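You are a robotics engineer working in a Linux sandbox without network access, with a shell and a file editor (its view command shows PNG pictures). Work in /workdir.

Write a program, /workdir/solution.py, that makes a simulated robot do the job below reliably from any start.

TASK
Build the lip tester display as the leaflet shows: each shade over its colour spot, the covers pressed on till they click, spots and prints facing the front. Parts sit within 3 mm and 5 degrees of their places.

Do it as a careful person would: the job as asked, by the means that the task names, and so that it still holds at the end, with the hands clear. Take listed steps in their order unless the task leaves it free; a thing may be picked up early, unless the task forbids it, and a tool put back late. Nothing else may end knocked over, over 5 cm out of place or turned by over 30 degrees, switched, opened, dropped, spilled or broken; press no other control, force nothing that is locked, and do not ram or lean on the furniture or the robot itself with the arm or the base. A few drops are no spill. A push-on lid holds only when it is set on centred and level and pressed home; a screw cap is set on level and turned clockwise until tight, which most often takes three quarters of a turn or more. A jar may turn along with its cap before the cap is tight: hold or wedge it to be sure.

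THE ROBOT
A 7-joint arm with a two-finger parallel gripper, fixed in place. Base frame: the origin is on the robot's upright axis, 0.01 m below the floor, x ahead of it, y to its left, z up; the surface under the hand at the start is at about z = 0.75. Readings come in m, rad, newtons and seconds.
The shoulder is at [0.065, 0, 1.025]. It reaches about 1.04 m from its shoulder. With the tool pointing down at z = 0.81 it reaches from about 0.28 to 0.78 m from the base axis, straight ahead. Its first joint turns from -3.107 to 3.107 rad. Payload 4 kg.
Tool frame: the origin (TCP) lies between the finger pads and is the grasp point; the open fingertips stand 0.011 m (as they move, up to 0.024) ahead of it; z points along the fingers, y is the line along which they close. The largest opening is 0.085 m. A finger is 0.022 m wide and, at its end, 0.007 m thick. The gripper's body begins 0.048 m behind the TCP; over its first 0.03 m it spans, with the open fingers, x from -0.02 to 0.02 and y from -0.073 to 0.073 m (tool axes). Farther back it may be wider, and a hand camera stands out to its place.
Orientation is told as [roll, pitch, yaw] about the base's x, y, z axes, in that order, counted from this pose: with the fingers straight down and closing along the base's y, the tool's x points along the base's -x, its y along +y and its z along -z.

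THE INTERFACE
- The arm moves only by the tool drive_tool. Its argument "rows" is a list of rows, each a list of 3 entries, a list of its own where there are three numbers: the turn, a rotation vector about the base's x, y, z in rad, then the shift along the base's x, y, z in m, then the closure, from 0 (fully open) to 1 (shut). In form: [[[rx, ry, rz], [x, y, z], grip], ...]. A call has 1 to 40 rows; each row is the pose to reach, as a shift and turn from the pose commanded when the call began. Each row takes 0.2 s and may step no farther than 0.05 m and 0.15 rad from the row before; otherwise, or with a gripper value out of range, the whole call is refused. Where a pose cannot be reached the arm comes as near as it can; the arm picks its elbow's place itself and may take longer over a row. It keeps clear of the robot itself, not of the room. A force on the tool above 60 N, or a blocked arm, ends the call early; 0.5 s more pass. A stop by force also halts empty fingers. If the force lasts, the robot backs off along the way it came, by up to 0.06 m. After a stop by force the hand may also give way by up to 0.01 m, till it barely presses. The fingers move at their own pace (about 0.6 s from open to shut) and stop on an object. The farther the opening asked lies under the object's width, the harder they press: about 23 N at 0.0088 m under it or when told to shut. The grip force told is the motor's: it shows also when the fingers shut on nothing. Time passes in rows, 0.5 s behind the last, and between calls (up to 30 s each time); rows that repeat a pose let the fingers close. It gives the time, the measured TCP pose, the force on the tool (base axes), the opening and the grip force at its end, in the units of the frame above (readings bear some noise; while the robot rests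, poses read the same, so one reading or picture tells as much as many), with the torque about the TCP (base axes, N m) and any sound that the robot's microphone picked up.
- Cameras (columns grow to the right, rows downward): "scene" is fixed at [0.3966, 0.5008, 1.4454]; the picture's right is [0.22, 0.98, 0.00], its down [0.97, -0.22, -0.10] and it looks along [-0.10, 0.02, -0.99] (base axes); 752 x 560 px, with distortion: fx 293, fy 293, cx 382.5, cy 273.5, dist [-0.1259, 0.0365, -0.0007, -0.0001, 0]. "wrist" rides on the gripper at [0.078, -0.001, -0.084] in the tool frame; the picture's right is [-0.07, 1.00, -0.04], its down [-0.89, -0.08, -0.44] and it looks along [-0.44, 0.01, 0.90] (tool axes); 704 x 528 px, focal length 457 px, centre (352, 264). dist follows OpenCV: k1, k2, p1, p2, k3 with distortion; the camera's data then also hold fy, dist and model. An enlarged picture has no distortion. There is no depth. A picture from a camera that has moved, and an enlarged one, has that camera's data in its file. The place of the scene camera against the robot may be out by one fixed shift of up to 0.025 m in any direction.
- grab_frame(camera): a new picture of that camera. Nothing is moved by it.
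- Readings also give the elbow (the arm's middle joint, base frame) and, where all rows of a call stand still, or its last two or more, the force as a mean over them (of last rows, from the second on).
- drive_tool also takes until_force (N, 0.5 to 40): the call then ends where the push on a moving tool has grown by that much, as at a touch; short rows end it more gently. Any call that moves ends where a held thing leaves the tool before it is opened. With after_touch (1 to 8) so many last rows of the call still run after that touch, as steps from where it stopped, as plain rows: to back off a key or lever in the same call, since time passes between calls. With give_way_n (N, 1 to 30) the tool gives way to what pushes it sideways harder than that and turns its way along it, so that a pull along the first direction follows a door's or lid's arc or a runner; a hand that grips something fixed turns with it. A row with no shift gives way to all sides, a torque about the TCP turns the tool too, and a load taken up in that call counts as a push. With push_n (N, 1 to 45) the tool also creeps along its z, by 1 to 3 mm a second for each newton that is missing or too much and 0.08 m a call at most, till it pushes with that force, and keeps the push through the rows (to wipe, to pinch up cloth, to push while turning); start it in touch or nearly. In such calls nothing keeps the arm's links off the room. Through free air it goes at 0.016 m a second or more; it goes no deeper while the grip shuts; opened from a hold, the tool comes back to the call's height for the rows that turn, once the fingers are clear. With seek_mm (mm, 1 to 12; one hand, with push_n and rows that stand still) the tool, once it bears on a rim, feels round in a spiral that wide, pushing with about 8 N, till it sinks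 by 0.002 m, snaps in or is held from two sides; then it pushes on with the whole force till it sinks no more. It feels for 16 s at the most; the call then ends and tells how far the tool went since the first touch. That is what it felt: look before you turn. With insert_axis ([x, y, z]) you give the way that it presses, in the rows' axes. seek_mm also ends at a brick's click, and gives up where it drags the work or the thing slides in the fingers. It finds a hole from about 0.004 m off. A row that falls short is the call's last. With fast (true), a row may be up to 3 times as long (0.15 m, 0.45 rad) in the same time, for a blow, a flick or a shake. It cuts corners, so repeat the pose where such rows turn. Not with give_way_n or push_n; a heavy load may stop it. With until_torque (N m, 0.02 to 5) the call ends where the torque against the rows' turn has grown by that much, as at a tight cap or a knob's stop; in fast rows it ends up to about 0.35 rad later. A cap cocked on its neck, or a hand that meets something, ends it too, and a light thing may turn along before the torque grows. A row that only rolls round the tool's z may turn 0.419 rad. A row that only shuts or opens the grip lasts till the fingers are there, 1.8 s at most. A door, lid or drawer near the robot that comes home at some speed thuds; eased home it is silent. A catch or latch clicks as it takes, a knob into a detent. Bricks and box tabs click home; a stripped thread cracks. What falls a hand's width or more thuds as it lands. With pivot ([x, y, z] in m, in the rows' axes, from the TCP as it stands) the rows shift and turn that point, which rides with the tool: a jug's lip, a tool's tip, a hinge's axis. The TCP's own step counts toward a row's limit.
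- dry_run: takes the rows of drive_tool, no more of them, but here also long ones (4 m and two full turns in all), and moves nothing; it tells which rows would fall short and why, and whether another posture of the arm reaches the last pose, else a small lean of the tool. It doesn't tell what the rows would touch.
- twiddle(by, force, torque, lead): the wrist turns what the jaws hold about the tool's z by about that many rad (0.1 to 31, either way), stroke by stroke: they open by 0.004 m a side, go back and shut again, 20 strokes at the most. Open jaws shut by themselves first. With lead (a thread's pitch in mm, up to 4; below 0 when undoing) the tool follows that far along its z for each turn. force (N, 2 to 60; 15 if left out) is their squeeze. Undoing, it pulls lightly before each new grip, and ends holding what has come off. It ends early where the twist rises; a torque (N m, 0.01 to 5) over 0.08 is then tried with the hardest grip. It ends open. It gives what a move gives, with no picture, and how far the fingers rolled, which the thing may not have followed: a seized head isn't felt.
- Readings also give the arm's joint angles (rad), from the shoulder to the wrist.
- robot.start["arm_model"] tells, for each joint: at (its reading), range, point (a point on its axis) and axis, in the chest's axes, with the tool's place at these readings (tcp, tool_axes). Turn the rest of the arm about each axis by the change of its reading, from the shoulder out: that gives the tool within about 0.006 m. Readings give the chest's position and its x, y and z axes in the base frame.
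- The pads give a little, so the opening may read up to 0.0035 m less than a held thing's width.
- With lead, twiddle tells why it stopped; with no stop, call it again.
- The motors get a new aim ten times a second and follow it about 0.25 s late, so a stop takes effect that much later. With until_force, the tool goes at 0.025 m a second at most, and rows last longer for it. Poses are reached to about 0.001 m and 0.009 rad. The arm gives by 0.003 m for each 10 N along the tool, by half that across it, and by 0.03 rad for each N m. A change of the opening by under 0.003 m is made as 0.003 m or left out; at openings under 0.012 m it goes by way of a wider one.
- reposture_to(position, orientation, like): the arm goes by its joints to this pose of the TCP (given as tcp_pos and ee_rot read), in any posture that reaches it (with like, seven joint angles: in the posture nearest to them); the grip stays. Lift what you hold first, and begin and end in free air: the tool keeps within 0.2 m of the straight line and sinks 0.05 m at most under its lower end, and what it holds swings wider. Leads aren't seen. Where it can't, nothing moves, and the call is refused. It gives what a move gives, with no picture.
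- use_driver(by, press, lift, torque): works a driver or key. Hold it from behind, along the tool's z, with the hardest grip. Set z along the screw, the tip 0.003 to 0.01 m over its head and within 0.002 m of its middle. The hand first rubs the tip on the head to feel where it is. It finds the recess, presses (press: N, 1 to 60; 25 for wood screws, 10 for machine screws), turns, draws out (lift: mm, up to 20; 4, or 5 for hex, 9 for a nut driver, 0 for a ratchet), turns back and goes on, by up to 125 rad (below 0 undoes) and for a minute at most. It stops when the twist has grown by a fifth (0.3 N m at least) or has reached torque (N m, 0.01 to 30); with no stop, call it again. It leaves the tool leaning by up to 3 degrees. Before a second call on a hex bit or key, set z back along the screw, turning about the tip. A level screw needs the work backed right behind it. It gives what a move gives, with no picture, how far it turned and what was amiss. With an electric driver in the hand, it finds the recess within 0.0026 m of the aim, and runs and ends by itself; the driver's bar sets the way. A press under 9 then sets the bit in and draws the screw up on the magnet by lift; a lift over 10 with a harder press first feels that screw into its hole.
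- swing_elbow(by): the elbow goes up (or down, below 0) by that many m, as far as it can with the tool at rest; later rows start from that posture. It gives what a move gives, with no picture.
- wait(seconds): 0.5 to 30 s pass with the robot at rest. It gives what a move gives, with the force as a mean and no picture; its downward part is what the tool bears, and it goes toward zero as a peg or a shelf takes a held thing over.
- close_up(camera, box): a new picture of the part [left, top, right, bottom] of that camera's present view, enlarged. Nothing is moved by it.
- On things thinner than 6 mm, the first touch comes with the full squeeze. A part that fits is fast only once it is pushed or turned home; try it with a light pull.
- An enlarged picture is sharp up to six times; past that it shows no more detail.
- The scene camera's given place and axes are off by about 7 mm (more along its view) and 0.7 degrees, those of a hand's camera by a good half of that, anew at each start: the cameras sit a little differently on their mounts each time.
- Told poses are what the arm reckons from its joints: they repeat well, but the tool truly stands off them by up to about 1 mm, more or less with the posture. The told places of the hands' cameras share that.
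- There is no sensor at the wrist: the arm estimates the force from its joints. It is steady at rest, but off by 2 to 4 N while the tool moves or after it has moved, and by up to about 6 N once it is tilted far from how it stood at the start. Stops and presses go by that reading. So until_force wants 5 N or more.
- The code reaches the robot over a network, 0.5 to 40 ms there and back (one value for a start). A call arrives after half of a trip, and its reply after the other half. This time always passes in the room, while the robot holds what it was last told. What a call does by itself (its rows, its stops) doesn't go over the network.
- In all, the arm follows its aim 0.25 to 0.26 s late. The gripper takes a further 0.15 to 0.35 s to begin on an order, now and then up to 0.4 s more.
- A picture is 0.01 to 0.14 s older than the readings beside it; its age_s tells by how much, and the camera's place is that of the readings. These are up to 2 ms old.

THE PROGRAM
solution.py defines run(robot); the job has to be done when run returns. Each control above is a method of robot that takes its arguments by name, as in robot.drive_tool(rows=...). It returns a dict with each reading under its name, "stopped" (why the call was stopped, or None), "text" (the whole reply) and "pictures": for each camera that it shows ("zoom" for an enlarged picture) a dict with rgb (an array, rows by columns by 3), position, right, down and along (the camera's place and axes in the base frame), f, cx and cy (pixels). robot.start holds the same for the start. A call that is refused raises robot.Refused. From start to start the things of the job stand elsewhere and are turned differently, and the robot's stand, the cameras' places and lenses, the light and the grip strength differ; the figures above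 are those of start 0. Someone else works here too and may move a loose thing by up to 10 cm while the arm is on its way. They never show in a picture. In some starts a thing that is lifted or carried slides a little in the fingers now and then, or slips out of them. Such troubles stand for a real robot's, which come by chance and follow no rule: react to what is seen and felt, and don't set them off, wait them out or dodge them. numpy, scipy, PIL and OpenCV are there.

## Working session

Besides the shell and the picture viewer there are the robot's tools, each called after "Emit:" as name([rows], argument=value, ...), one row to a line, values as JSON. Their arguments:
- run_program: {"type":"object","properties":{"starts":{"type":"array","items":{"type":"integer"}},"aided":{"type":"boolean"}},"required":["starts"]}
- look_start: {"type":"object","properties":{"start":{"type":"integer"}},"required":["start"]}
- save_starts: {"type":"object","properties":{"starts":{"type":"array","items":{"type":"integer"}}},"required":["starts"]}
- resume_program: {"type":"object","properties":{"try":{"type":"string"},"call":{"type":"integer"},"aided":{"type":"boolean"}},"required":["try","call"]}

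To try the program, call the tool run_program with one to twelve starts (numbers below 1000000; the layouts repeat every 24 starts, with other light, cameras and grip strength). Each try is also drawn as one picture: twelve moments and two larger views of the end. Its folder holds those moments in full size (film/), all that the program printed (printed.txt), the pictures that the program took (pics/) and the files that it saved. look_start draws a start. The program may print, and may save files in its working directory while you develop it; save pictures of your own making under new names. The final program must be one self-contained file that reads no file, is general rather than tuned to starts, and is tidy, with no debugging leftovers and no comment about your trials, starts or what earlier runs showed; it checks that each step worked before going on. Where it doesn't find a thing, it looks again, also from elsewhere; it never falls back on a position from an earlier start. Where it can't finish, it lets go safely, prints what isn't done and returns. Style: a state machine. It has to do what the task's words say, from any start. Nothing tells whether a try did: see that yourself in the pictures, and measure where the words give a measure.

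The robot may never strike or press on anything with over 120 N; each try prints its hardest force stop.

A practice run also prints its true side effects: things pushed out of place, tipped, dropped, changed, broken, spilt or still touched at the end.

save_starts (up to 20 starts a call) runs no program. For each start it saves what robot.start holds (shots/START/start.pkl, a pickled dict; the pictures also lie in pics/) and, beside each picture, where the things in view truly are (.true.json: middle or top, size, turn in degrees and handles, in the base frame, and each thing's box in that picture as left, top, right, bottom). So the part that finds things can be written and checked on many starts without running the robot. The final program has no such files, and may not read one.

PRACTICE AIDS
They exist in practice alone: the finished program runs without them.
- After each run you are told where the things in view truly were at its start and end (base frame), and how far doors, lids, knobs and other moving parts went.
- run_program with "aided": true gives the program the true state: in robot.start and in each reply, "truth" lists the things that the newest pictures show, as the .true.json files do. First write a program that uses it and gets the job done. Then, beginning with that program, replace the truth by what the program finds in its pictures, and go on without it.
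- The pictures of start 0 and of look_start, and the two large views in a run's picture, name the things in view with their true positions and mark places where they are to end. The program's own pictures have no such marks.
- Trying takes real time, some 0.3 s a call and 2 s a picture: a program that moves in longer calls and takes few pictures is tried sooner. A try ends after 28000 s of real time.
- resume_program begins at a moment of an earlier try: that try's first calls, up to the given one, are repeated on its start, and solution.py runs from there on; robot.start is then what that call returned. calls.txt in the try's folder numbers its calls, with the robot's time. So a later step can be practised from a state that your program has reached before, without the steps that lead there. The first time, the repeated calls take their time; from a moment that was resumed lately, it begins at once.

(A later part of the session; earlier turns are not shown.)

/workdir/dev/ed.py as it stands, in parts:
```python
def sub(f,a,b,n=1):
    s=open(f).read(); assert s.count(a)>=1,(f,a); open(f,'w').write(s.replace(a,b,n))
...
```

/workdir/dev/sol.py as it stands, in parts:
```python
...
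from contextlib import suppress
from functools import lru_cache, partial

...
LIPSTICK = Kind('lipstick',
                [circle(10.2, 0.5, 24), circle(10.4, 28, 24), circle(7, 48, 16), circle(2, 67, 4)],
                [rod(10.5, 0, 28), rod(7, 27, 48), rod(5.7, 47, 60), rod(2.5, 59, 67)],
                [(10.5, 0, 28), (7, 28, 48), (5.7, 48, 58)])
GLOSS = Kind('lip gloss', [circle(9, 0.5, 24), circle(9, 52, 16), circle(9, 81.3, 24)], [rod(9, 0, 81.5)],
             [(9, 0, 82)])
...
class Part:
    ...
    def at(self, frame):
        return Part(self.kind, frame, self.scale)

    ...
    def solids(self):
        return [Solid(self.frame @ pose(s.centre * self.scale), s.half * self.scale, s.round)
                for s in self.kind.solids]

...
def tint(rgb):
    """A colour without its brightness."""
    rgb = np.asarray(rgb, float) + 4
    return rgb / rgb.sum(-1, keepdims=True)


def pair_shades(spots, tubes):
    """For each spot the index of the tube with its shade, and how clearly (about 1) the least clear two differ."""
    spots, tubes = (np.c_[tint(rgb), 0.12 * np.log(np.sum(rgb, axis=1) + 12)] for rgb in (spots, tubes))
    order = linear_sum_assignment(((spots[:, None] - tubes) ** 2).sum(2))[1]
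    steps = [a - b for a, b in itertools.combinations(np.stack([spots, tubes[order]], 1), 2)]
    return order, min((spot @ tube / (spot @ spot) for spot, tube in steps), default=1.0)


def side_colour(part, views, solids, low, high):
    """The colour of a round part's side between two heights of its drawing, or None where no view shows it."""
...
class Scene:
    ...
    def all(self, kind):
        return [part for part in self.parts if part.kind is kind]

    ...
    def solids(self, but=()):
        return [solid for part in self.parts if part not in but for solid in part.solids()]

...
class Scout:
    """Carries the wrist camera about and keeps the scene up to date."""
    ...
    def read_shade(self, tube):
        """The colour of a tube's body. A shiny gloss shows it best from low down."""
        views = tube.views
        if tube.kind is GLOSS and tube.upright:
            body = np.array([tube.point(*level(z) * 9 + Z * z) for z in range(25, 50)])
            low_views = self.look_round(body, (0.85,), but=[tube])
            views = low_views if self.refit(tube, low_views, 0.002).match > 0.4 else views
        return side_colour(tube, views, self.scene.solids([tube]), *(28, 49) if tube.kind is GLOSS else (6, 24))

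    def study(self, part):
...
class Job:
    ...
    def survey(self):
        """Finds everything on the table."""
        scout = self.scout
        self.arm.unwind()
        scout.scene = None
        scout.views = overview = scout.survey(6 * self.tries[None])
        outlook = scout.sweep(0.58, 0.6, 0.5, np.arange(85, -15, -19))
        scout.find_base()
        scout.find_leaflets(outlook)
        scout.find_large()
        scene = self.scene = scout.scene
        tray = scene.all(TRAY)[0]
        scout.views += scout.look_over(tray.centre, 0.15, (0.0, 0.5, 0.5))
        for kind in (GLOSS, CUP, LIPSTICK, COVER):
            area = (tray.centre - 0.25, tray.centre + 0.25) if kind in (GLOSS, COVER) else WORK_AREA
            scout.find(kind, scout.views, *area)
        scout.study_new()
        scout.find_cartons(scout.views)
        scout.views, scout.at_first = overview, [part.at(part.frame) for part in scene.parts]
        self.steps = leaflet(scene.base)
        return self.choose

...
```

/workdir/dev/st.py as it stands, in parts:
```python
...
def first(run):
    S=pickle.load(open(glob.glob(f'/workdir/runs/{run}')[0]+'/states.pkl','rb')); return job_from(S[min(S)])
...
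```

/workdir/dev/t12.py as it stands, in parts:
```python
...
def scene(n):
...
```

Emit:
run_program(starts=[140,146,143,54,148], aided=true)

```text
start 140: the program ran to its end; ended at 812 s after 378 calls; force stops 0; side effects: lb lip purple on the floor; picture: runs/045_start140/film.png
truly, at the start (base frame, m): display base middle [0.539, 0.187, 0.748], turned -147.0 degrees; stepped side panel middle [0.587, 0.443, 0.784], turned 155.0 degrees; stepped side panel middle [0.552, 0.459, 0.784], turned -25.0 degrees; lipstick bar middle [0.314, 0.421, 0.745], turned 105.0 degrees; gloss bar middle [0.399, 0.465, 0.745], turned -85.0 degrees; header card middle [0.62, 0.428, 0.838], turned 65.0 degrees; price strip middle [0.52, 0.474, 0.759], turned -115.0 degrees; matt lipstick middle [0.437, 0.038, 0.769], turned -59.0 degrees; matt lipstick middle [0.74, 0.181, 0.769], turned -167.0 degrees; matt lipstick middle [0.403, 0.139, 0.769], turned -123.0 degrees; matt lipstick middle [0.365, 0.195, 0.769], turned 75.0 degrees; sealed lip gloss middle [0.679, -0.021, 0.781], turned 2.0 degrees; sealed lip gloss middle [0.673, 0.019, 0.781], turned -65.0 degrees; sealed lip gloss middle [0.691, -0.102, 0.781], turned -155.0 degrees; sealed lip gloss middle [0.685, -0.062, 0.781], turned 180.0 degrees; wand cup middle [0.452, -0.161, 0.767], turned 109.0 degrees
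truly, at the end (base frame, m): display base middle [0.539, 0.187, 0.748], turned -147.0 degrees; stepped side panel middle [0.361, 0.222, 0.74], turned -40.0 degrees; stepped side panel middle [0.467, 0.129, 0.787], turned -147.0 degrees; lipstick bar middle [0.314, 0.421, 0.745], turned 105.0 degrees; gloss bar middle [0.399, 0.465, 0.745], turned -85.0 degrees; header card middle [0.62, 0.428, 0.838], turned 65.0 degrees; price strip middle [0.519, 0.474, 0.759], turned -114.0 degrees; matt lipstick middle [0.437, 0.038, 0.769], turned -59.0 degrees; matt lipstick middle [0.74, 0.181, 0.769], turned -167.0 degrees; matt lipstick middle [0.403, 0.139, 0.769], turned -123.0 degrees; matt lipstick middle [0.229, 0.448, 0.006], turned 93.0 degrees; sealed lip gloss middle [0.679, -0.021, 0.781], turned 2.0 degrees; sealed lip gloss middle [0.673, 0.019, 0.781], turned -65.0 degrees; sealed lip gloss middle [0.691, -0.102, 0.781], turned -155.0 degrees; sealed lip gloss middle [0.685, -0.062, 0.781], turned 180.0 degrees; wand cup middle [0.452, -0.161, 0.767], turned 109.0 degrees
carry: the side panel slipped out of the fingers
carry: the side panel slipped out of the fingers
pick: the fingers did not close on the side panel
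pick: the fingers did not close on the side panel
pick: the fingers did not close on the side panel
Not done: 1 x side panel, 1 x lipstick bar, 1 x gloss bar, 4 x lipstick, 4 x lip gloss, 4 x cover, 1 x wand cup, 1 x price strip, 1 x header card

start 146: the program ran to its end; ended at 1188 s after 696 calls; force stops 0; side effects: none; picture: runs/045_start146/film.png
truly, at the start (base frame, m): display base middle [0.438, 0.402, 0.745], turned 130.0 degrees; stepped side panel middle [0.37, 0.704, 0.784], turned -143.0 degrees; stepped side panel middle [0.337, 0.679, 0.784], turned -143.0 degrees; lipstick bar middle [0.18, 0.574, 0.742], turned -55.0 degrees; gloss bar middle [0.26, 0.602, 0.742], turned -58.0 degrees; header card middle [0.401, 0.727, 0.843], turned 127.0 degrees; price strip middle [0.306, 0.656, 0.758], turned -53.0 degrees; matt lipstick middle [0.331, 0.325, 0.768], turned -28.0 degrees; matt lipstick middle [0.549, 0.086, 0.768], turned -179.0 degrees; matt lipstick middle [0.713, 0.18, 0.768], turned 35.0 degrees; matt lipstick middle [0.552, 0.532, 0.768], turned -44.0 degrees; sealed lip gloss middle [0.644, 0.309, 0.781], turned -78.0 degrees; sealed lip gloss middle [0.708, 0.248, 0.781], turned -167.0 degrees; sealed lip gloss middle [0.612, 0.339, 0.781], turned -42.0 degrees; sealed lip gloss middle [0.676, 0.278, 0.781], turned 93.0 degrees; wand cup middle [0.561, 0.488, 0.766], turned -77.0 degrees
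truly, at the end (base frame, m): display base middle [0.438, 0.402, 0.745], turned 130.0 degrees; stepped side panel middle [0.366, 0.473, 0.787], turned 130.0 degrees; stepped side panel middle [0.494, 0.32, 0.787], turned 130.0 degrees; lipstick bar middle [0.451, 0.413, 0.788], turned 130.0 degrees; gloss bar middle [0.413, 0.382, 0.83], turned 130.0 degrees; header card middle [0.385, 0.357, 0.846], turned 130.0 degrees; price strip middle [0.515, 0.412, 0.761], turned 130.0 degrees; matt lipstick middle [0.492, 0.365, 0.819], turned -67.0 degrees; matt lipstick middle [0.464, 0.397, 0.819], turned 176.0 degrees; matt lipstick middle [0.438, 0.429, 0.819], turned -47.0 degrees; matt lipstick middle [0.411, 0.462, 0.819], turned -81.0 degrees; sealed lip gloss middle [0.453, 0.334, 0.869], turned -24.0 degrees; sealed lip gloss middle [0.426, 0.367, 0.869], turned -97.0 degrees; sealed lip gloss middle [0.4, 0.398, 0.869], turned 27.0 degrees; sealed lip gloss middle [0.372, 0.43, 0.869], turned 133.0 degrees; wand cup middle [0.44, 0.489, 0.774], turned 45.0 degrees
carry: the side panel slipped out of the fingers
carry: the side panel slipped out of the fingers
pick: the side panel slipped out of the fingers
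carry: the lipstick bar slipped out of the fingers
The display is built.

start 143: the program ran to its end; ended at 920 s after 554 calls; force stops 0; side effects: none; picture: runs/045_start143/film.png
truly, at the start (base frame, m): display base middle [0.495, 0.431, 0.762], turned 80.0 degrees; stepped side panel middle [0.282, 0.59, 0.802], turned -149.0 degrees; stepped side panel middle [0.246, 0.569, 0.802], turned -149.0 degrees; lipstick bar middle [0.362, 0.746, 0.759], turned 112.0 degrees; gloss bar middle [0.151, 0.459, 0.759], turned -46.0 degrees; header card middle [0.315, 0.61, 0.861], turned 121.0 degrees; price strip middle [0.212, 0.549, 0.775], turned -59.0 degrees; matt lipstick middle [0.832, 0.311, 0.785], turned -158.0 degrees; matt lipstick middle [0.318, 0.341, 0.785], turned 151.0 degrees; matt lipstick middle [0.405, 0.23, 0.785], turned 135.0 degrees; matt lipstick middle [0.699, 0.341, 0.785], turned 9.0 degrees; sealed lip gloss middle [0.682, 0.247, 0.799], turned 101.0 degrees; sealed lip gloss middle [0.608, 0.298, 0.799], turned 64.0 degrees; sealed lip gloss middle [0.645, 0.273, 0.799], turned 89.0 degrees; sealed lip gloss middle [0.719, 0.222, 0.799], turned 153.0 degrees; wand cup middle [0.433, 0.18, 0.783], turned -119.0 degrees
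truly, at the end (base frame, m): display base middle [0.495, 0.431, 0.762], turned 80.0 degrees; stepped side panel middle [0.467, 0.333, 0.805], turned 80.0 degrees; stepped side panel middle [0.503, 0.532, 0.805], turned 80.0 degrees; lipstick bar middle [0.51, 0.428, 0.806], turned 80.0 degrees; gloss bar middle [0.463, 0.437, 0.849], turned 80.0 degrees; header card middle [0.425, 0.444, 0.864], turned 80.0 degrees; price strip middle [0.551, 0.377, 0.778], turned 80.0 degrees; matt lipstick middle [0.499, 0.366, 0.837], turned -46.0 degrees; matt lipstick middle [0.506, 0.407, 0.837], turned 54.0 degrees; matt lipstick middle [0.514, 0.449, 0.837], turned 33.0 degrees; matt lipstick middle [0.522, 0.491, 0.837], turned -26.0 degrees; sealed lip gloss middle [0.451, 0.373, 0.888], turned 136.0 degrees; sealed lip gloss middle [0.458, 0.416, 0.888], turned 84.0 degrees; sealed lip gloss middle [0.467, 0.459, 0.888], turned 115.0 degrees; sealed lip gloss middle [0.475, 0.5, 0.888], turned -163.0 degrees; wand cup middle [0.564, 0.485, 0.792], turned -145.0 degrees
carry: the side panel slipped out of the fingers
carry: the side panel slipped out of the fingers
carry: the lipstick bar slipped out of the fingers
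The display is built.

start 54: the program ran to its end; ended at 537 s after 302 calls; force stops 0; side effects: none; picture: runs/045_start54/film.png
truly, at the start (base frame, m): display base middle [0.496, 0.337, 0.761], turned -179.0 degrees; stepped side panel middle [0.613, 0.604, 0.799], turned -144.0 degrees; stepped side panel middle [0.581, 0.58, 0.799], turned 36.0 degrees; lipstick bar middle [0.337, 0.609, 0.758], turned 98.0 degrees; gloss bar middle [0.445, 0.578, 0.758], turned -63.0 degrees; header card middle [0.643, 0.626, 0.855], turned 126.0 degrees; price strip middle [0.551, 0.558, 0.774], turned -54.0 degrees; matt lipstick middle [0.474, 0.142, 0.783], turned 170.0 degrees; matt lipstick middle [0.7, 0.267, 0.783], turned 147.0 degrees; matt lipstick middle [0.712, 0.216, 0.783], turned -178.0 degrees; matt lipstick middle [0.523, -0.012, 0.783], turned -7.0 degrees; sealed lip gloss middle [0.715, 0.088, 0.796], turned -1.0 degrees; sealed lip gloss middle [0.726, 0.047, 0.796], turned -142.0 degrees; sealed lip gloss middle [0.704, 0.129, 0.796], turned -135.0 degrees; sealed lip gloss middle [0.737, 0.006, 0.796], turned 30.0 degrees; wand cup middle [0.567, 0.195, 0.781], turned -4.0 degrees
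truly, at the end (base frame, m): display base middle [0.496, 0.337, 0.761], turned -179.0 degrees; stepped side panel middle [0.613, 0.604, 0.799], turned -144.0 degrees; stepped side panel middle [0.479, 0.711, 0.753], turned 43.0 degrees; lipstick bar middle [0.337, 0.609, 0.758], turned 98.0 degrees; gloss bar middle [0.445, 0.578, 0.758], turned -63.0 degrees; header card middle [0.643, 0.626, 0.855], turned 126.0 degrees; price strip middle [0.551, 0.559, 0.774], turned -54.0 degrees; matt lipstick middle [0.474, 0.142, 0.783], turned 170.0 degrees; matt lipstick middle [0.7, 0.267, 0.783], turned 147.0 degrees; matt lipstick middle [0.712, 0.216, 0.783], turned -178.0 degrees; matt lipstick middle [0.523, -0.012, 0.783], turned -7.0 degrees; sealed lip gloss middle [0.715, 0.088, 0.796], turned -1.0 degrees; sealed lip gloss middle [0.726, 0.047, 0.796], turned -142.0 degrees; sealed lip gloss middle [0.704, 0.129, 0.796], turned -135.0 degrees; sealed lip gloss middle [0.737, 0.006, 0.796], turned 30.0 degrees; wand cup middle [0.567, 0.195, 0.781], turned -4.0 degrees
carry: the side panel slipped out of the fingers
carry: the side panel slipped out of the fingers
choose: no grip brings a side panel to its place
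choose: no grip brings a side panel to its place
choose: no grip brings a side panel to its place
choose: no grip brings a side panel to its place
Not done: 2 x side panel, 1 x lipstick bar, 1 x gloss bar, 4 x lipstick, 4 x lip gloss, 4 x cover, 1 x wand cup, 1 x price strip, 1 x header card

start 148: the program ran to its end; ended at 767 s after 432 calls; force stops 0; side effects: lb lip bar on the floor; picture: runs/045_start148/film.png
truly, at the start (base frame, m): display base middle [0.307, 0.462, 0.758], turned 52.0 degrees; stepped side panel middle [0.222, 0.733, 0.794], turned 56.0 degrees; stepped side panel middle [0.201, 0.702, 0.794], turned -124.0 degrees; lipstick bar middle [0.087, 0.53, 0.755], turned 140.0 degrees; gloss bar middle [0.118, 0.613, 0.755], turned -56.0 degrees; header card middle [0.242, 0.763, 0.848], turned 146.0 degrees; price strip middle [0.181, 0.672, 0.77], turned -34.0 degrees; matt lipstick middle [0.516, 0.139, 0.779], turned 1.0 degrees; matt lipstick middle [0.396, 0.614, 0.779], turned -134.0 degrees; matt lipstick middle [0.471, 0.546, 0.779], turned -112.0 degrees; matt lipstick middle [0.345, 0.215, 0.779], turned 34.0 degrees; sealed lip gloss middle [0.469, 0.373, 0.791], turned 36.0 degrees; sealed lip gloss middle [0.429, 0.382, 0.791], turned 160.0 degrees; sealed lip gloss middle [0.509, 0.364, 0.791], turned 52.0 degrees; sealed lip gloss middle [0.549, 0.354, 0.791], turned -56.0 degrees; wand cup middle [0.689, 0.392, 0.777], turned -139.0 degrees
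truly, at the end (base frame, m): display base middle [0.307, 0.462, 0.758], turned 52.0 degrees; stepped side panel middle [0.357, 0.54, 0.797], turned 52.0 degrees; stepped side panel middle [0.242, 0.396, 0.797], turned 52.0 degrees; gloss bar middle [0.118, 0.613, 0.755], turned -56.0 degrees; header card middle [0.242, 0.763, 0.848], turned 146.0 degrees; price strip middle [0.181, 0.672, 0.77], turned -34.0 degrees; matt lipstick middle [0.516, 0.139, 0.779], turned 1.0 degrees; matt lipstick middle [0.396, 0.614, 0.779], turned -134.0 degrees; matt lipstick middle [0.471, 0.546, 0.779], turned -112.0 degrees; matt lipstick middle [0.345, 0.215, 0.779], turned 34.0 degrees; sealed lip gloss middle [0.469, 0.373, 0.791], turned 36.0 degrees; sealed lip gloss middle [0.429, 0.382, 0.791], turned 160.0 degrees; sealed lip gloss middle [0.509, 0.364, 0.791], turned 52.0 degrees; sealed lip gloss middle [0.549, 0.354, 0.791], turned -56.0 degrees; wand cup middle [0.689, 0.392, 0.777], turned -139.0 degrees; lipstick cover middle [0.472, 0.264, 0.771], turned 123.0 degrees
carry: the side panel slipped out of the fingers
carry: the side panel slipped out of the fingers
pick: the lipstick bar is not between the fingers
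carry: the lipstick bar slipped out of the fingers
choose: no grip brings a lipstick bar to its place
choose: no grip brings a lipstick bar to its place
Not done: 1 x lipstick bar, 1 x gloss bar, 4 x lipstick, 4 x lip gloss, 4 x cover, 1 x wand cup, 1 x price strip, 1 x header card
```

```bash
cd /workdir && for s in 140 146 143 148; do echo == $s; grep "NOTE\|TROUBLE\|CHOOSE side\|CHOOSE lipstick bar\|look_over\|!!" runs/045_start$s/log.txt | grep -v "forget\|snap\|VERD" | cut -c1-165 | head -22; done
```

```text
== 140
  90  151   look_over 3 []
 152  255 CHOOSE side panel (-95, 10, 8)  cost 0.2 width 46 tilt 5 [-1.  20.9 73.2] lean 0
 163  275 NOTE DROP 1 gap 0.0
 163  275 TROUBLE carry the side panel slipped out of the fingers -> recover tcp [543.5 461.7 973. ] gap 0.0
 169  284   look_over 3 [('ide panel', [569, 443, 796], -27.0, 33)]
 179  318 CHOOSE side panel (95, 10, 8)  cost 2.7 width 46 tilt 40 [-22.4  20.9  74.3] lean 0
 197  354 CHOOSE side panel (-95, 10, 8)  cost 1.5 width 46 tilt 24 [ 4.8 20.9 74.9] lean 0
 205  373    !! drive_tool None thud  [0.663, 0.609, -0.435, 0.995, 0.456, 1.553, 1.728]
 207  377 NOTE DROP 5 gap 0.0
 207  377 TROUBLE carry the side panel slipped out of the fingers -> recover tcp [ 469.1  388.2 1074.4] gap 0.0
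 213  389    !! swing_elbow None None SHORT [-0.578, 0.295, -0.63, 2.224, -1.037, 0.674, 1.628]
 214  389   look_over 3 [('ide panel', [427, 246, 753], -57.0, 90)]
 220  426 NOTE regrip True [  0.    0.    1.  550.5 458.3 743.1]
 220  426 CHOOSE side panel (-95, 10, 8) parking cost 1.2 width 46 tilt 64 [-24.4  20.9  70. ] lean 0
 225  438    !! drive_tool stopped in row 1: the held thing left the tool; the commanded pose is now the measured one None  [0.862, 1.058, 0.204, 1.183, 0.026, 1.401
 226  440    !! drive_tool None thud  [0.86, 1.058, 0.204, 1.182, 0.026, 1.401, -0.216]
 226  440 TROUBLE pick the fingers did not close on the side panel -> recover tcp [434.8 285.3 771.9] gap 61.2
 233  449   look_over 3 [('ide panel', [390, 209, 740], -33.0, 90), (' lipstick', [229, 448, 6], 93.0, 90)]
 247  474    !! swing_elbow None None SHORT [0.147, 0.827, -0.276, 1.105, 0.126, 1.115, -0.009]
 276  554 NOTE regrip False False
 281  574 NOTE drag side panel [-13.   22.5   0. ]
 287  582   look_over 3 [('ide panel', [378, 232, 740], -32.0, 90), (' lipstick', [229, 448, 6], 93.0, 90)]
== 146
  88  155   look_over 3 []
 148  225 CHOOSE side panel (95, 10, 8)  cost 0.6 width 8 tilt 16 [ 0.  22.8 83. ] lean 0
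 159  242 NOTE DROP 1 gap 0.0
 159  242 TROUBLE carry the side panel slipped out of the fingers -> recover tcp [350.1 635.2 912.7] gap 0.0
 165  249   look_over 3 []
 169  256 CHOOSE side panel (95, 10, 8)  cost 0.6 width 8 tilt 16 [ 0.  22.8 83. ] lean 0
 180  271 NOTE DROP 5 gap 0.0
 180  271 TROUBLE carry the side panel slipped out of the fingers -> recover tcp [349.2 580.5 910.2] gap 0.0
 186  279    !! swing_elbow None None SHORT [-0.157, 0.014, -0.96, 2.037, -0.73, 0.506, 0.798]
 187  279   look_over 3 [('ide panel', [390, 635, 764], -49.0, 90)]
 193  315 CHOOSE side panel (95, 10, 8)  cost 1.0 width 49 tilt 24 [ 4.5 22.5 78.3] lean 0
 208  343 NOTE regrip True [  0.9  -0.5   0.  384.3 442.  761.6]
 208  343 CHOOSE side panel (-95, 10, 8) parking cost 0.8 width 49 tilt 110 [23.7 22.5 57.6] lean 90
 230  384   look_over 3 [('ide panel', [423, 420, 762], 148.0, 90)]
 236  392 CHOOSE side panel (-95, 10, 8)  cost 1.1 width 49 tilt 48 [20.1 22.5 76.9] lean 0
 244  404    !! drive_tool stopped in row 6: the held thing left the tool; the commanded pose is now the measured one None  [0.546, 1.04, 0.171, 1.107, -0.712, 1.538
 244  404 TROUBLE pick the side panel slipped out of the fingers -> recover tcp [439.  385.7 838.3] gap 38.4
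 250  415   look_over 3 [('ide panel', [423, 418, 762], 150.0, 90)]
 256  424 CHOOSE side panel (-95, 10, 8)  cost 1.1 width 49 tilt 48 [20.1 22.5 76.9] lean 0
 272  450 CHOOSE lipstick bar (0, -15, 44)  cost 0.1 width 40 tilt 0 [ 0.   0.  25.2] lean 0
 280  467    !! drive_tool None thud  [1.201, 0.782, -0.168, 1.182, 0.127, 1.189, 0.367]
 282  470 NOTE DROP 5 gap 0.0
== 143
  90  163   look_over 3 []
 152  266 CHOOSE side panel (95, 10, 8)  cost 0.3 width 8 tilt 5 [ 0.  20.3 82.4] lean 0
 163  284 NOTE DROP 1 gap 0.0
 163  284 TROUBLE carry the side panel slipped out of the fingers -> recover tcp [255.7 552.  997. ] gap 0.0
 167  292    !! swing_elbow None None SHORT [0.424, 0.387, -0.087, 1.883, -0.918, 0.937, 1.225]
 170  294   look_over 3 []
 174  301 CHOOSE side panel (95, 10, 8)  cost 0.3 width 8 tilt 5 [ 0.  20.3 82.4] lean 0
 183  313    !! drive_tool None thud  [1.176, 0.665, -0.002, 0.757, -0.056, 1.663, 0.794]
 185  315 NOTE DROP 5 gap 0.0
 185  315 TROUBLE carry the side panel slipped out of the fingers -> recover tcp [ 268.   549.7 1092.2] gap 0.0
 191  322   look_over 3 []
 195  329 CHOOSE side panel (95, 10, 8)  cost 0.3 width 8 tilt 5 [ 0.  20.3 82.4] lean 0
 210  356 CHOOSE side panel (-95, 10, 8)  cost 0.7 width 50 tilt 16 [ 3.  22.8 78.4] lean 0
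 226  389 CHOOSE lipstick bar (0, -15, 44)  cost 1.0 width 40 tilt 32 [-8.8  0.  27.6] lean 0
 236  407 NOTE DROP 5 gap 0.0
 236  407 TROUBLE carry the lipstick bar slipped out of the fingers -> recover tcp [448.6 609.9 918.1] gap 0.0
 242  414   look_over 3 [('stick bar', [434, 669, 773], 108.0, 7)]
 250  428 CHOOSE lipstick bar (0, -15, 44)  cost 1.0 width 40 tilt 32 [-8.8  0.  27.6] lean 0
 550  912   look_over 2 []
== 148
  88  151   look_over 3 []
 152  256 CHOOSE side panel (95, 10, 8)  cost 0.9 width 8 tilt 16 [ 0.  21.4 78.7] lean 0
 163  272 NOTE DROP 1 gap 0.0
 163  272 TROUBLE carry the side panel slipped out of the fingers -> recover tcp [226.6 681.3 922.3] gap 0.0
 169  280   look_over 3 []
 173  287 CHOOSE side panel (95, 10, 8)  cost 0.9 width 8 tilt 16 [ 0.  21.4 78.7] lean 0
 184  304 NOTE DROP 5 gap 0.0
 184  304 TROUBLE carry the side panel slipped out of the fingers -> recover tcp [241.5 664.6 918.5] gap 0.0
 190  315    !! swing_elbow None None SHORT [0.421, 0.942, -0.286, 1.072, -0.799, 1.309, 0.881]
 191  315   look_over 3 [('ide panel', [217, 656, 790], -124.0, 73)]
 197  351 CHOOSE side panel (95, 10, 8)  cost 1.7 width 46 tilt 32 [-6.2 20.8 74.7] lean 0
 212  374 NOTE regrip True [  0.    0.    1.  202.4 701.4 751.6]
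 212  374 CHOOSE side panel (-95, 10, 8) parking cost 1.7 width 46 tilt 48 [-17.6  20.8  73.2] lean 0
 235  421   look_over 3 []
 239  427 CHOOSE side panel (-95, 10, 8)  cost 1.0 width 8 tilt 16 [ 0.  13.5 78.7] lean 0
 256  452 CHOOSE lipstick bar (0, -15, 44)  cost 0.1 width 37 tilt 0 [ 0.   0.  25.4] lean 0
 261  459 TROUBLE pick the lipstick bar is not between the fingers -> recover tcp [ 87.8 530.5 771.5] gap 53.2
 268  469   look_over 3 []
 278  482 CHOOSE lipstick bar (0, -15, 44)  cost 0.3 width 37 tilt 0 [ 0.   0.  25.4] lean 0
 286  496    !! drive_tool None thud  [1.628, 0.579, 0.086, 1.511, -0.058, 1.061, 0.744]
 287  498    !! wait None thud  [1.63, 0.579, 0.086, 1.511, -0.056, 1.061, 0.744]
 288  499 NOTE DROP 6 gap 0.0
```

```bash
cd /workdir/dev && export OMP_NUM_THREADS=1 && cat > /tmp/e.py <<'E'
from ed import *
sub(H,"from functools import","from copy import copy\nfrom functools import")
sub(J,"overview, [part.at(part.frame) for part in scene.parts]","overview, [copy(part) for part in scene.parts]")
sub(S,"""        return side_colour(tube, views, self.scene.solids([tube]), *(28, 49) if tube.kind is GLOSS else (6, 24))
""",'''        shade = side_colour(tube, views, self.scene.solids([tube]), *(28, 49) if tube.kind is GLOSS else (6, 24))
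        return shade if tube.upright or shade is None else self.standing_shade(tube, shade)

    def standing_shade(self, tube, seen):
        """A fallen tube catches more light. This is its shade as first seen: the nearest that no other tube has."""
        shades, others = ([part.colour for part in parts
                           if part.kind is tube.kind and part is not tube and part.colour is not None]
                          for parts in (self.at_first, self.scene.parts))
        claimed = pair_shades(others, shades)[0] if 0 < len(others) < len(shades) else range(len(others))
        return min((shade for index, shade in enumerate(shades) if index not in claimed),
                   key=lambda shade: np.linalg.norm(tint(shade) - tint(seen)), default=seen)
''')
E
PYTHONPATH=$PYTHONPATH:. python3 /tmp/e.py && python3 ../build.py none; cat > /tmp/t.py <<'E'
from st import *
j=first('044_start142'); sc=j.scene
s=Scout.__new__(Scout); s.scene=sc; s.at_first=[copy(p) for p in sc.parts]
for kind in (LIPSTICK,GLOSS):
    for p in sc.all(kind): print(p.colour, s.standing_shade(p,np.array([240,164,202.])))
L=sc.all(LIPSTICK); L[1].colour=None
print(s.standing_shade(L[3],np.array([240,164,202.])), s.standing_shade(L[3],np.array([172,109,82.])))
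s.at_first=[]; print(s.standing_shade(L[3],np.array([240,164,202.])))
E
PYTHONPATH=$PYTHONPATH:. python3 /tmp/t.py; cd ..; awk 'length>120{print FILENAME":"FNR": "$0}' src/*.py; sed -n 1,200p src/30_vision.py
```

```text
[76.5 44.5 53. ] [76.5 44.5 53. ]
[88.  57.5 37.5] [88.  57.5 37.5]
[101.   34.5  21. ] [101.   34.5  21. ]
[140.   74.5  80. ] [140.   74.5  80. ]
[168. 135.  49.] [168. 135.  49.]
[148.5  86.   88. ] [148.5  86.   88. ]
[146.  72.  21.] [146.  72.  21.]
[136.5  43.   22. ] [136.5  43.   22. ]
[140.   74.5  80. ] [88.  57.5 37.5]
[240. 164. 202.]
src/20_kit.py:179:               link(inner, outer, 14), link(inner, (2 * inner + root) / 3, 14), link((3 * inner + 2 * root) / 5, root, 19.5),
src/30_vision.py:63:         offset = steps[best + 2] + np.clip((before - after) / np.minimum(before - 2 * top + after, -1e-6) / 2, -0.5, 0.5)
src/30_vision.py:173:             views[0].mount[:] = views[0].mount @ pose(step[-6:-3] * 0.004 * mounting, turn(step[-3:] * 0.008 * mounting))
src/50_plan.py:283:     shifts = [0 * Z] + [level(angle) * length for length in (0.01, 0.02, 0.03, 0.04) for angle in np.arange(24) * np.pi / 12]
src/70_scout.py:116:         ring = [np.r_[place[:2], self.scene.floor + 0.03] + radius * level(angle) for angle in np.arange(12) * np.pi / 6]
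src/70_scout.py:345:         guesses = [holder] + chart.search(holder.at(pose(Z * scene.floor, holder.frame[:3, :3])), np.radians(np.arange(-60, 61, 2)), 3)
src/80_job.py:131:         if kind is STRIP and self.plan_rack_pull() or kind is LIPSTICK and len(seats) == 4 and self.plan_base_pull(np.inf):
src/80_job.py:139:         if self.plan_direct(seats, pairs) or self.plan_regrip(pairs) or kind is PANEL and self.plan_swap(step, loose[0]):
src/80_job.py:208:                  if seat.part and plan_transfer(part, seat.place.frame, scene.obstacles([part, seat.part]), scene.floor)]
src/80_job.py:429:         while 'snap' not in arm.sounds and arm.force[2] - rest < 45 and pushed < 0.04 and (arm.frame - top)[2, 3] > -0.004:
# ---------------------------------------------------------------- pictures

class View:
    """A picture of the wrist camera. The mount is the correction of the camera's told pose, shared by all views."""

    def __init__(self, picture, mount, blockers=()):
        axes = np.array([picture['right'], picture['down'], picture['along']]).T
        self.told = pose(picture['position'], turn(rotvec_of(axes)))
        self.mount, self.blockers = mount, list(blockers)
        self.focal, self.middle = picture['f'], np.array([picture['cx'], picture['cy']]) - 0.5
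        self.rgb = np.asarray(picture['rgb'])
        self.size = np.array(self.rgb.shape[1::-1])
        self.tones = cv2.GaussianBlur(np.sqrt(self.rgb.astype(np.float32) + 6) * 16, (0, 0), 0.7)
        self.grain = np.median(np.linalg.norm(self.tones[::4, 2::4] - self.tones[::4, :-2:4], axis=2)) / 2

    @property
    def frame(self):
        return self.told @ self.mount

    @property
    def eye(self):
        return self.frame[:3, 3]

    def project(self, points):
        local = apply(inverse(self.frame), points)
        return local[..., :2] / np.maximum(local[..., 2:], 1e-3) * self.focal + self.middle

    def rays(self, pixels):
        return unit(np.c_[(pixels - self.middle) / self.focal, np.ones(len(pixels))] @ self.frame[:3, :3].T)

    def frames(self, points, border=4):
        pixels = self.project(points)
        return np.all((pixels > border) & (pixels < self.size - 1 - border), -1)

    def sees(self, points, solids=(), own=()):
        """Which points are in the picture and hidden by nothing known."""
        return self.frames(points) & in_sight(points, self.eye, [(own, -0.0007), (solids, 0), (self.blockers, 0.0007)])

    def colours(self, points):
        pixels = self.project(points).astype(np.float32).reshape(-1, points.shape[-2], 2)
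        found = cv2.remap(self.rgb, pixels, None, cv2.INTER_LINEAR, borderMode=cv2.BORDER_REPLICATE)
        return found.reshape(points.shape).astype(float)

    def edges_near(self, points, directions, reach):
        """Looks across each model edge. Gives the pixels found, the normals, the offsets and the strengths."""
        pixels = self.project(points)
        along = unit(self.project(points + directions * 1e-4) - pixels)
        across = along[:, ::-1] * [-1, 1]
        span = int(np.ceil(max(2.5, reach * self.focal / np.linalg.norm(points.mean(0) - self.eye))))
        steps = np.arange(-span - 2, span + 3)
        grid = (pixels[:, None, None] + steps[:, None] * across[:, None, None]
                + np.arange(-2, 3)[:, None, None] * along[:, None, None]).astype(np.float32)
        patch = cv2.remap(self.tones, grid.reshape(-1, len(steps), 2), None, cv2.INTER_LINEAR,
                          borderMode=cv2.BORDER_REPLICATE).reshape(len(points), 5, len(steps), 3)
        profile = patch.mean(1)
        slope = np.linalg.norm(profile[:, 2:] - profile[:, :-2], axis=2) / 2
        askew = np.linalg.norm(patch[:, 3] - patch[:, 1], axis=2)[:, 2:-2] / 2
        here = slope[:, 1:-1]
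        peaks = np.where((here >= slope[:, :-2]) & (here >= slope[:, 2:]) & (askew < 0.5 * here + self.grain), here, 0)
        best = (np.sqrt(peaks) * np.exp(-0.5 * (steps[2:-2] / span) ** 2)).argmax(1)
        rows = np.arange(len(points))
        before, top, after = (slope[rows, best + k] for k in range(3))
        offset = steps[best + 2] + np.clip((before - after) / np.minimum(before - 2 * top + after, -1e-6) / 2, -0.5, 0.5)
        return pixels + offset[:, None] * across, across, offset, peaks[rows, best] / (1.2 + 1.5 * self.grain)

    def from_above(self, corner, cell, size, ignored):
        """The picture laid on the level plane through the corner of a grid, and where it shows nothing ignored."""
        local = inverse(self.frame)
        plane = np.c_[local[:3, 0] * cell, local[:3, 1] * cell, apply(local, corner)]
        warp = np.array([[self.focal, 0, self.middle[0]], [0, self.focal, self.middle[1]], [0, 0, 1]]) @ plane
        valid = np.zeros(self.rgb.shape[:2], np.uint8)
        valid[4:-4, 4:-4] = 1
        for solid in [*self.blockers, *ignored]:
            points = Solid(solid.frame, solid.half + 0.003).surface(0.05)
            points = points[np.minimum(apply(local, points), points - corner)[:, 2] > 0.02]
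            if len(points):
                cv2.fillConvexPoly(valid, cv2.convexHull(self.project(points).astype(np.int32)), 0)
        blur = 0.4 * cell * self.focal / (self.eye[2] - corner[2])
        tones = cv2.GaussianBlur(self.tones, (0, 0), blur) if blur > 0.5 else self.tones
        flags = cv2.INTER_LINEAR | cv2.WARP_INVERSE_MAP
        return cv2.warpPerspective(tones, warp, size, flags=flags), cv2.warpPerspective(valid, warp, size, flags=flags)


def in_sight(points, eye, groups):
    """Which points the eye can see past groups of (solids, margin)."""
    clear = np.ones(len(points), bool)
    middle = points.mean(0)
    spread, way = np.linalg.norm(points - middle, axis=1).max(), unit(eye - middle)
    for solids, margin in groups:
        for solid in solids:
            offset = solid.centre - middle
            if offset @ offset - (offset @ way) ** 2 < (solid.radius + spread + 0.004) ** 2:
                clear &= ~solid.hides(points, eye, margin)
    return clear


def freedom(shifts=(), turns=()):
    """The ways in which a fit may move a part, each as long as it is likely to be."""
    return np.array([np.r_[v, 0, 0, 0] for v in shifts] + [np.r_[0, 0, 0, v] for v in turns])


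def resting(part, slack=0.005, rise=0.0003, lean=0.0):
    """The freedom of a part that rests on something."""
    return freedom([X * slack, Y * slack, Z * rise], [Z * slack / np.ptp(part.kind.skin) * 3, X * lean, Y * lean])


def edge_equations(part, view, points, directions, reach):
    """For each edge found: its place, the gradient and size of its miss, and its weight."""
    places = apply(part.frame, points * part.scale)
    pixels, across, _, strength = view.edges_near(places, directions @ part.frame[:3, :3].T, reach)
    normals = unit(np.cross(view.rays(pixels), view.rays(pixels + across[:, ::-1] * [-1, 1])))
    noise = np.hypot(0.0003, 0.7 * np.linalg.norm(places.mean(0) - view.eye) / view.focal)
    weight = np.clip(strength - 0.8, 0, 1) * min(1.0, 30 / len(points)) / noise ** 2
    return places, normals, ((places - view.eye) * normals).sum(1), weight


def visible_edges(part, views, solids):
    found, own = [], part.solids()
    for view in views:
        points, directions = part.edges(view.eye)
        places = apply(part.frame, points * part.scale)
        if view.frames(places).sum() >= 8:
            seen = view.sees(places, solids, own)
            if seen.sum() >= 8:
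                found.append((view, points[seen], directions[seen]))
    return found


def edge_count(part, views, solids):
    return sum(len(points) for _, points, _ in visible_edges(part, views, solids))


def agreement(part, sightings):
    """The share of the part's visible edges that the pictures bear out."""
    marks = [np.zeros(4)]
    for view, points, directions in sightings:
        places = apply(part.frame, points * part.scale)
        _, _, offset, strength = view.edges_near(places, directions @ part.frame[:3, :3].T, 0.001)
        near = np.abs(offset) < max(1.2, 0.0011 * view.focal / np.linalg.norm(places.mean(0) - view.eye))
        marks.append(near * np.clip(strength - 0.5, 0, 1))
    return np.concatenate(marks).mean()


def fit(part, views, ways, solids=(), reach=0.004, sizing=0.0, mounting=0.0):
    """Moves a part until its edges lie on those in the pictures, and notes how well they then agree.

    With sizing its scale is fitted too, with mounting the camera's mount.
    """
    total = np.zeros(len(ways) + 7)
    reaches = [r for r in (0.016, 0.012, 0.008, 0.006, 0.004, 0.003, 0.002, 0.0015, 0.001) if r <= reach]
    sightings = visible_edges(part, views, solids)
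    for span in reaches if sightings else ():
        rows, misses, weights, centre = [], [], [], part.centre
        for view, points, directions in sightings:
            places, normals, miss, weight = edge_equations(part, view, points, directions, span)
            camera = view.frame[:3, :3]
            rows.append(np.c_[np.c_[normals, np.cross(places - centre, normals)] @ ways.T,
                              ((places - part.frame[:3, 3]) * normals).sum(1) * sizing,
                              -normals @ camera * 0.004 * mounting,
                              -np.cross(places - view.eye, normals) @ camera * 0.008 * mounting])
            misses.append(miss)
            weights.append(weight)
        rows, misses, weights = np.vstack(rows), np.concatenate(misses), np.concatenate(weights)
        step = np.zeros(len(total))
        for softness in (1.0, 0.6, 0.4, 0.4):
            trust = weights / (1 + ((misses + rows @ step) / (softness * span)) ** 2) ** 2
            step = -np.linalg.solve((rows.T * trust) @ rows + np.eye(len(total)), (rows.T * trust) @ misses + total)
        total += step
        motion = step[:-7] @ ways
        part.frame = shifted(turned(part.frame, motion[3:], centre), motion[:3])
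        part.scale *= 1 + step[-7] * sizing
        if mounting:
            views[0].mount[:] = views[0].mount @ pose(step[-6:-3] * 0.004 * mounting, turn(step[-3:] * 0.008 * mounting))
    part.match = agreement(part, visible_edges(part, views, solids) if reach > 0.002 else sightings)
    return part


def end_agreement(part, views, solids):
    """The agreement of only those edges that run across the part's length."""
    length = np.ptp(part.kind.skin, axis=0).argmax()
    return agreement(part, [(view, points[across], directions[across])
                            for view, points, directions in visible_edges(part, views, solids)
                            for across in [np.abs(directions[:, length]) < 0.1] if across.any()])


def firmness(tube, view):
    """How well the view bears out that a held tube's ends are still where they were when it was taken."""
    return end_agreement(fit(tube.at(tube.frame), [view], freedom(np.eye(3) * 0.0005), reach=0.0015), [view], ())


BLUISH = unit([-0.4, -0.3, 1])


class Chart:
    """The directions of edges on level planes, averaged over views, in which parts are searched by template."""

    def __init__(self, views, low, high, cell, ignored=()):
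        self.views, self.low, self.cell, self.ignored = views, np.array(low[:2], float), cell, ignored
        self.size = tuple(int(n) for n in np.ceil((np.array(high[:2]) - self.low) / cell))
        self.layers = {}
```

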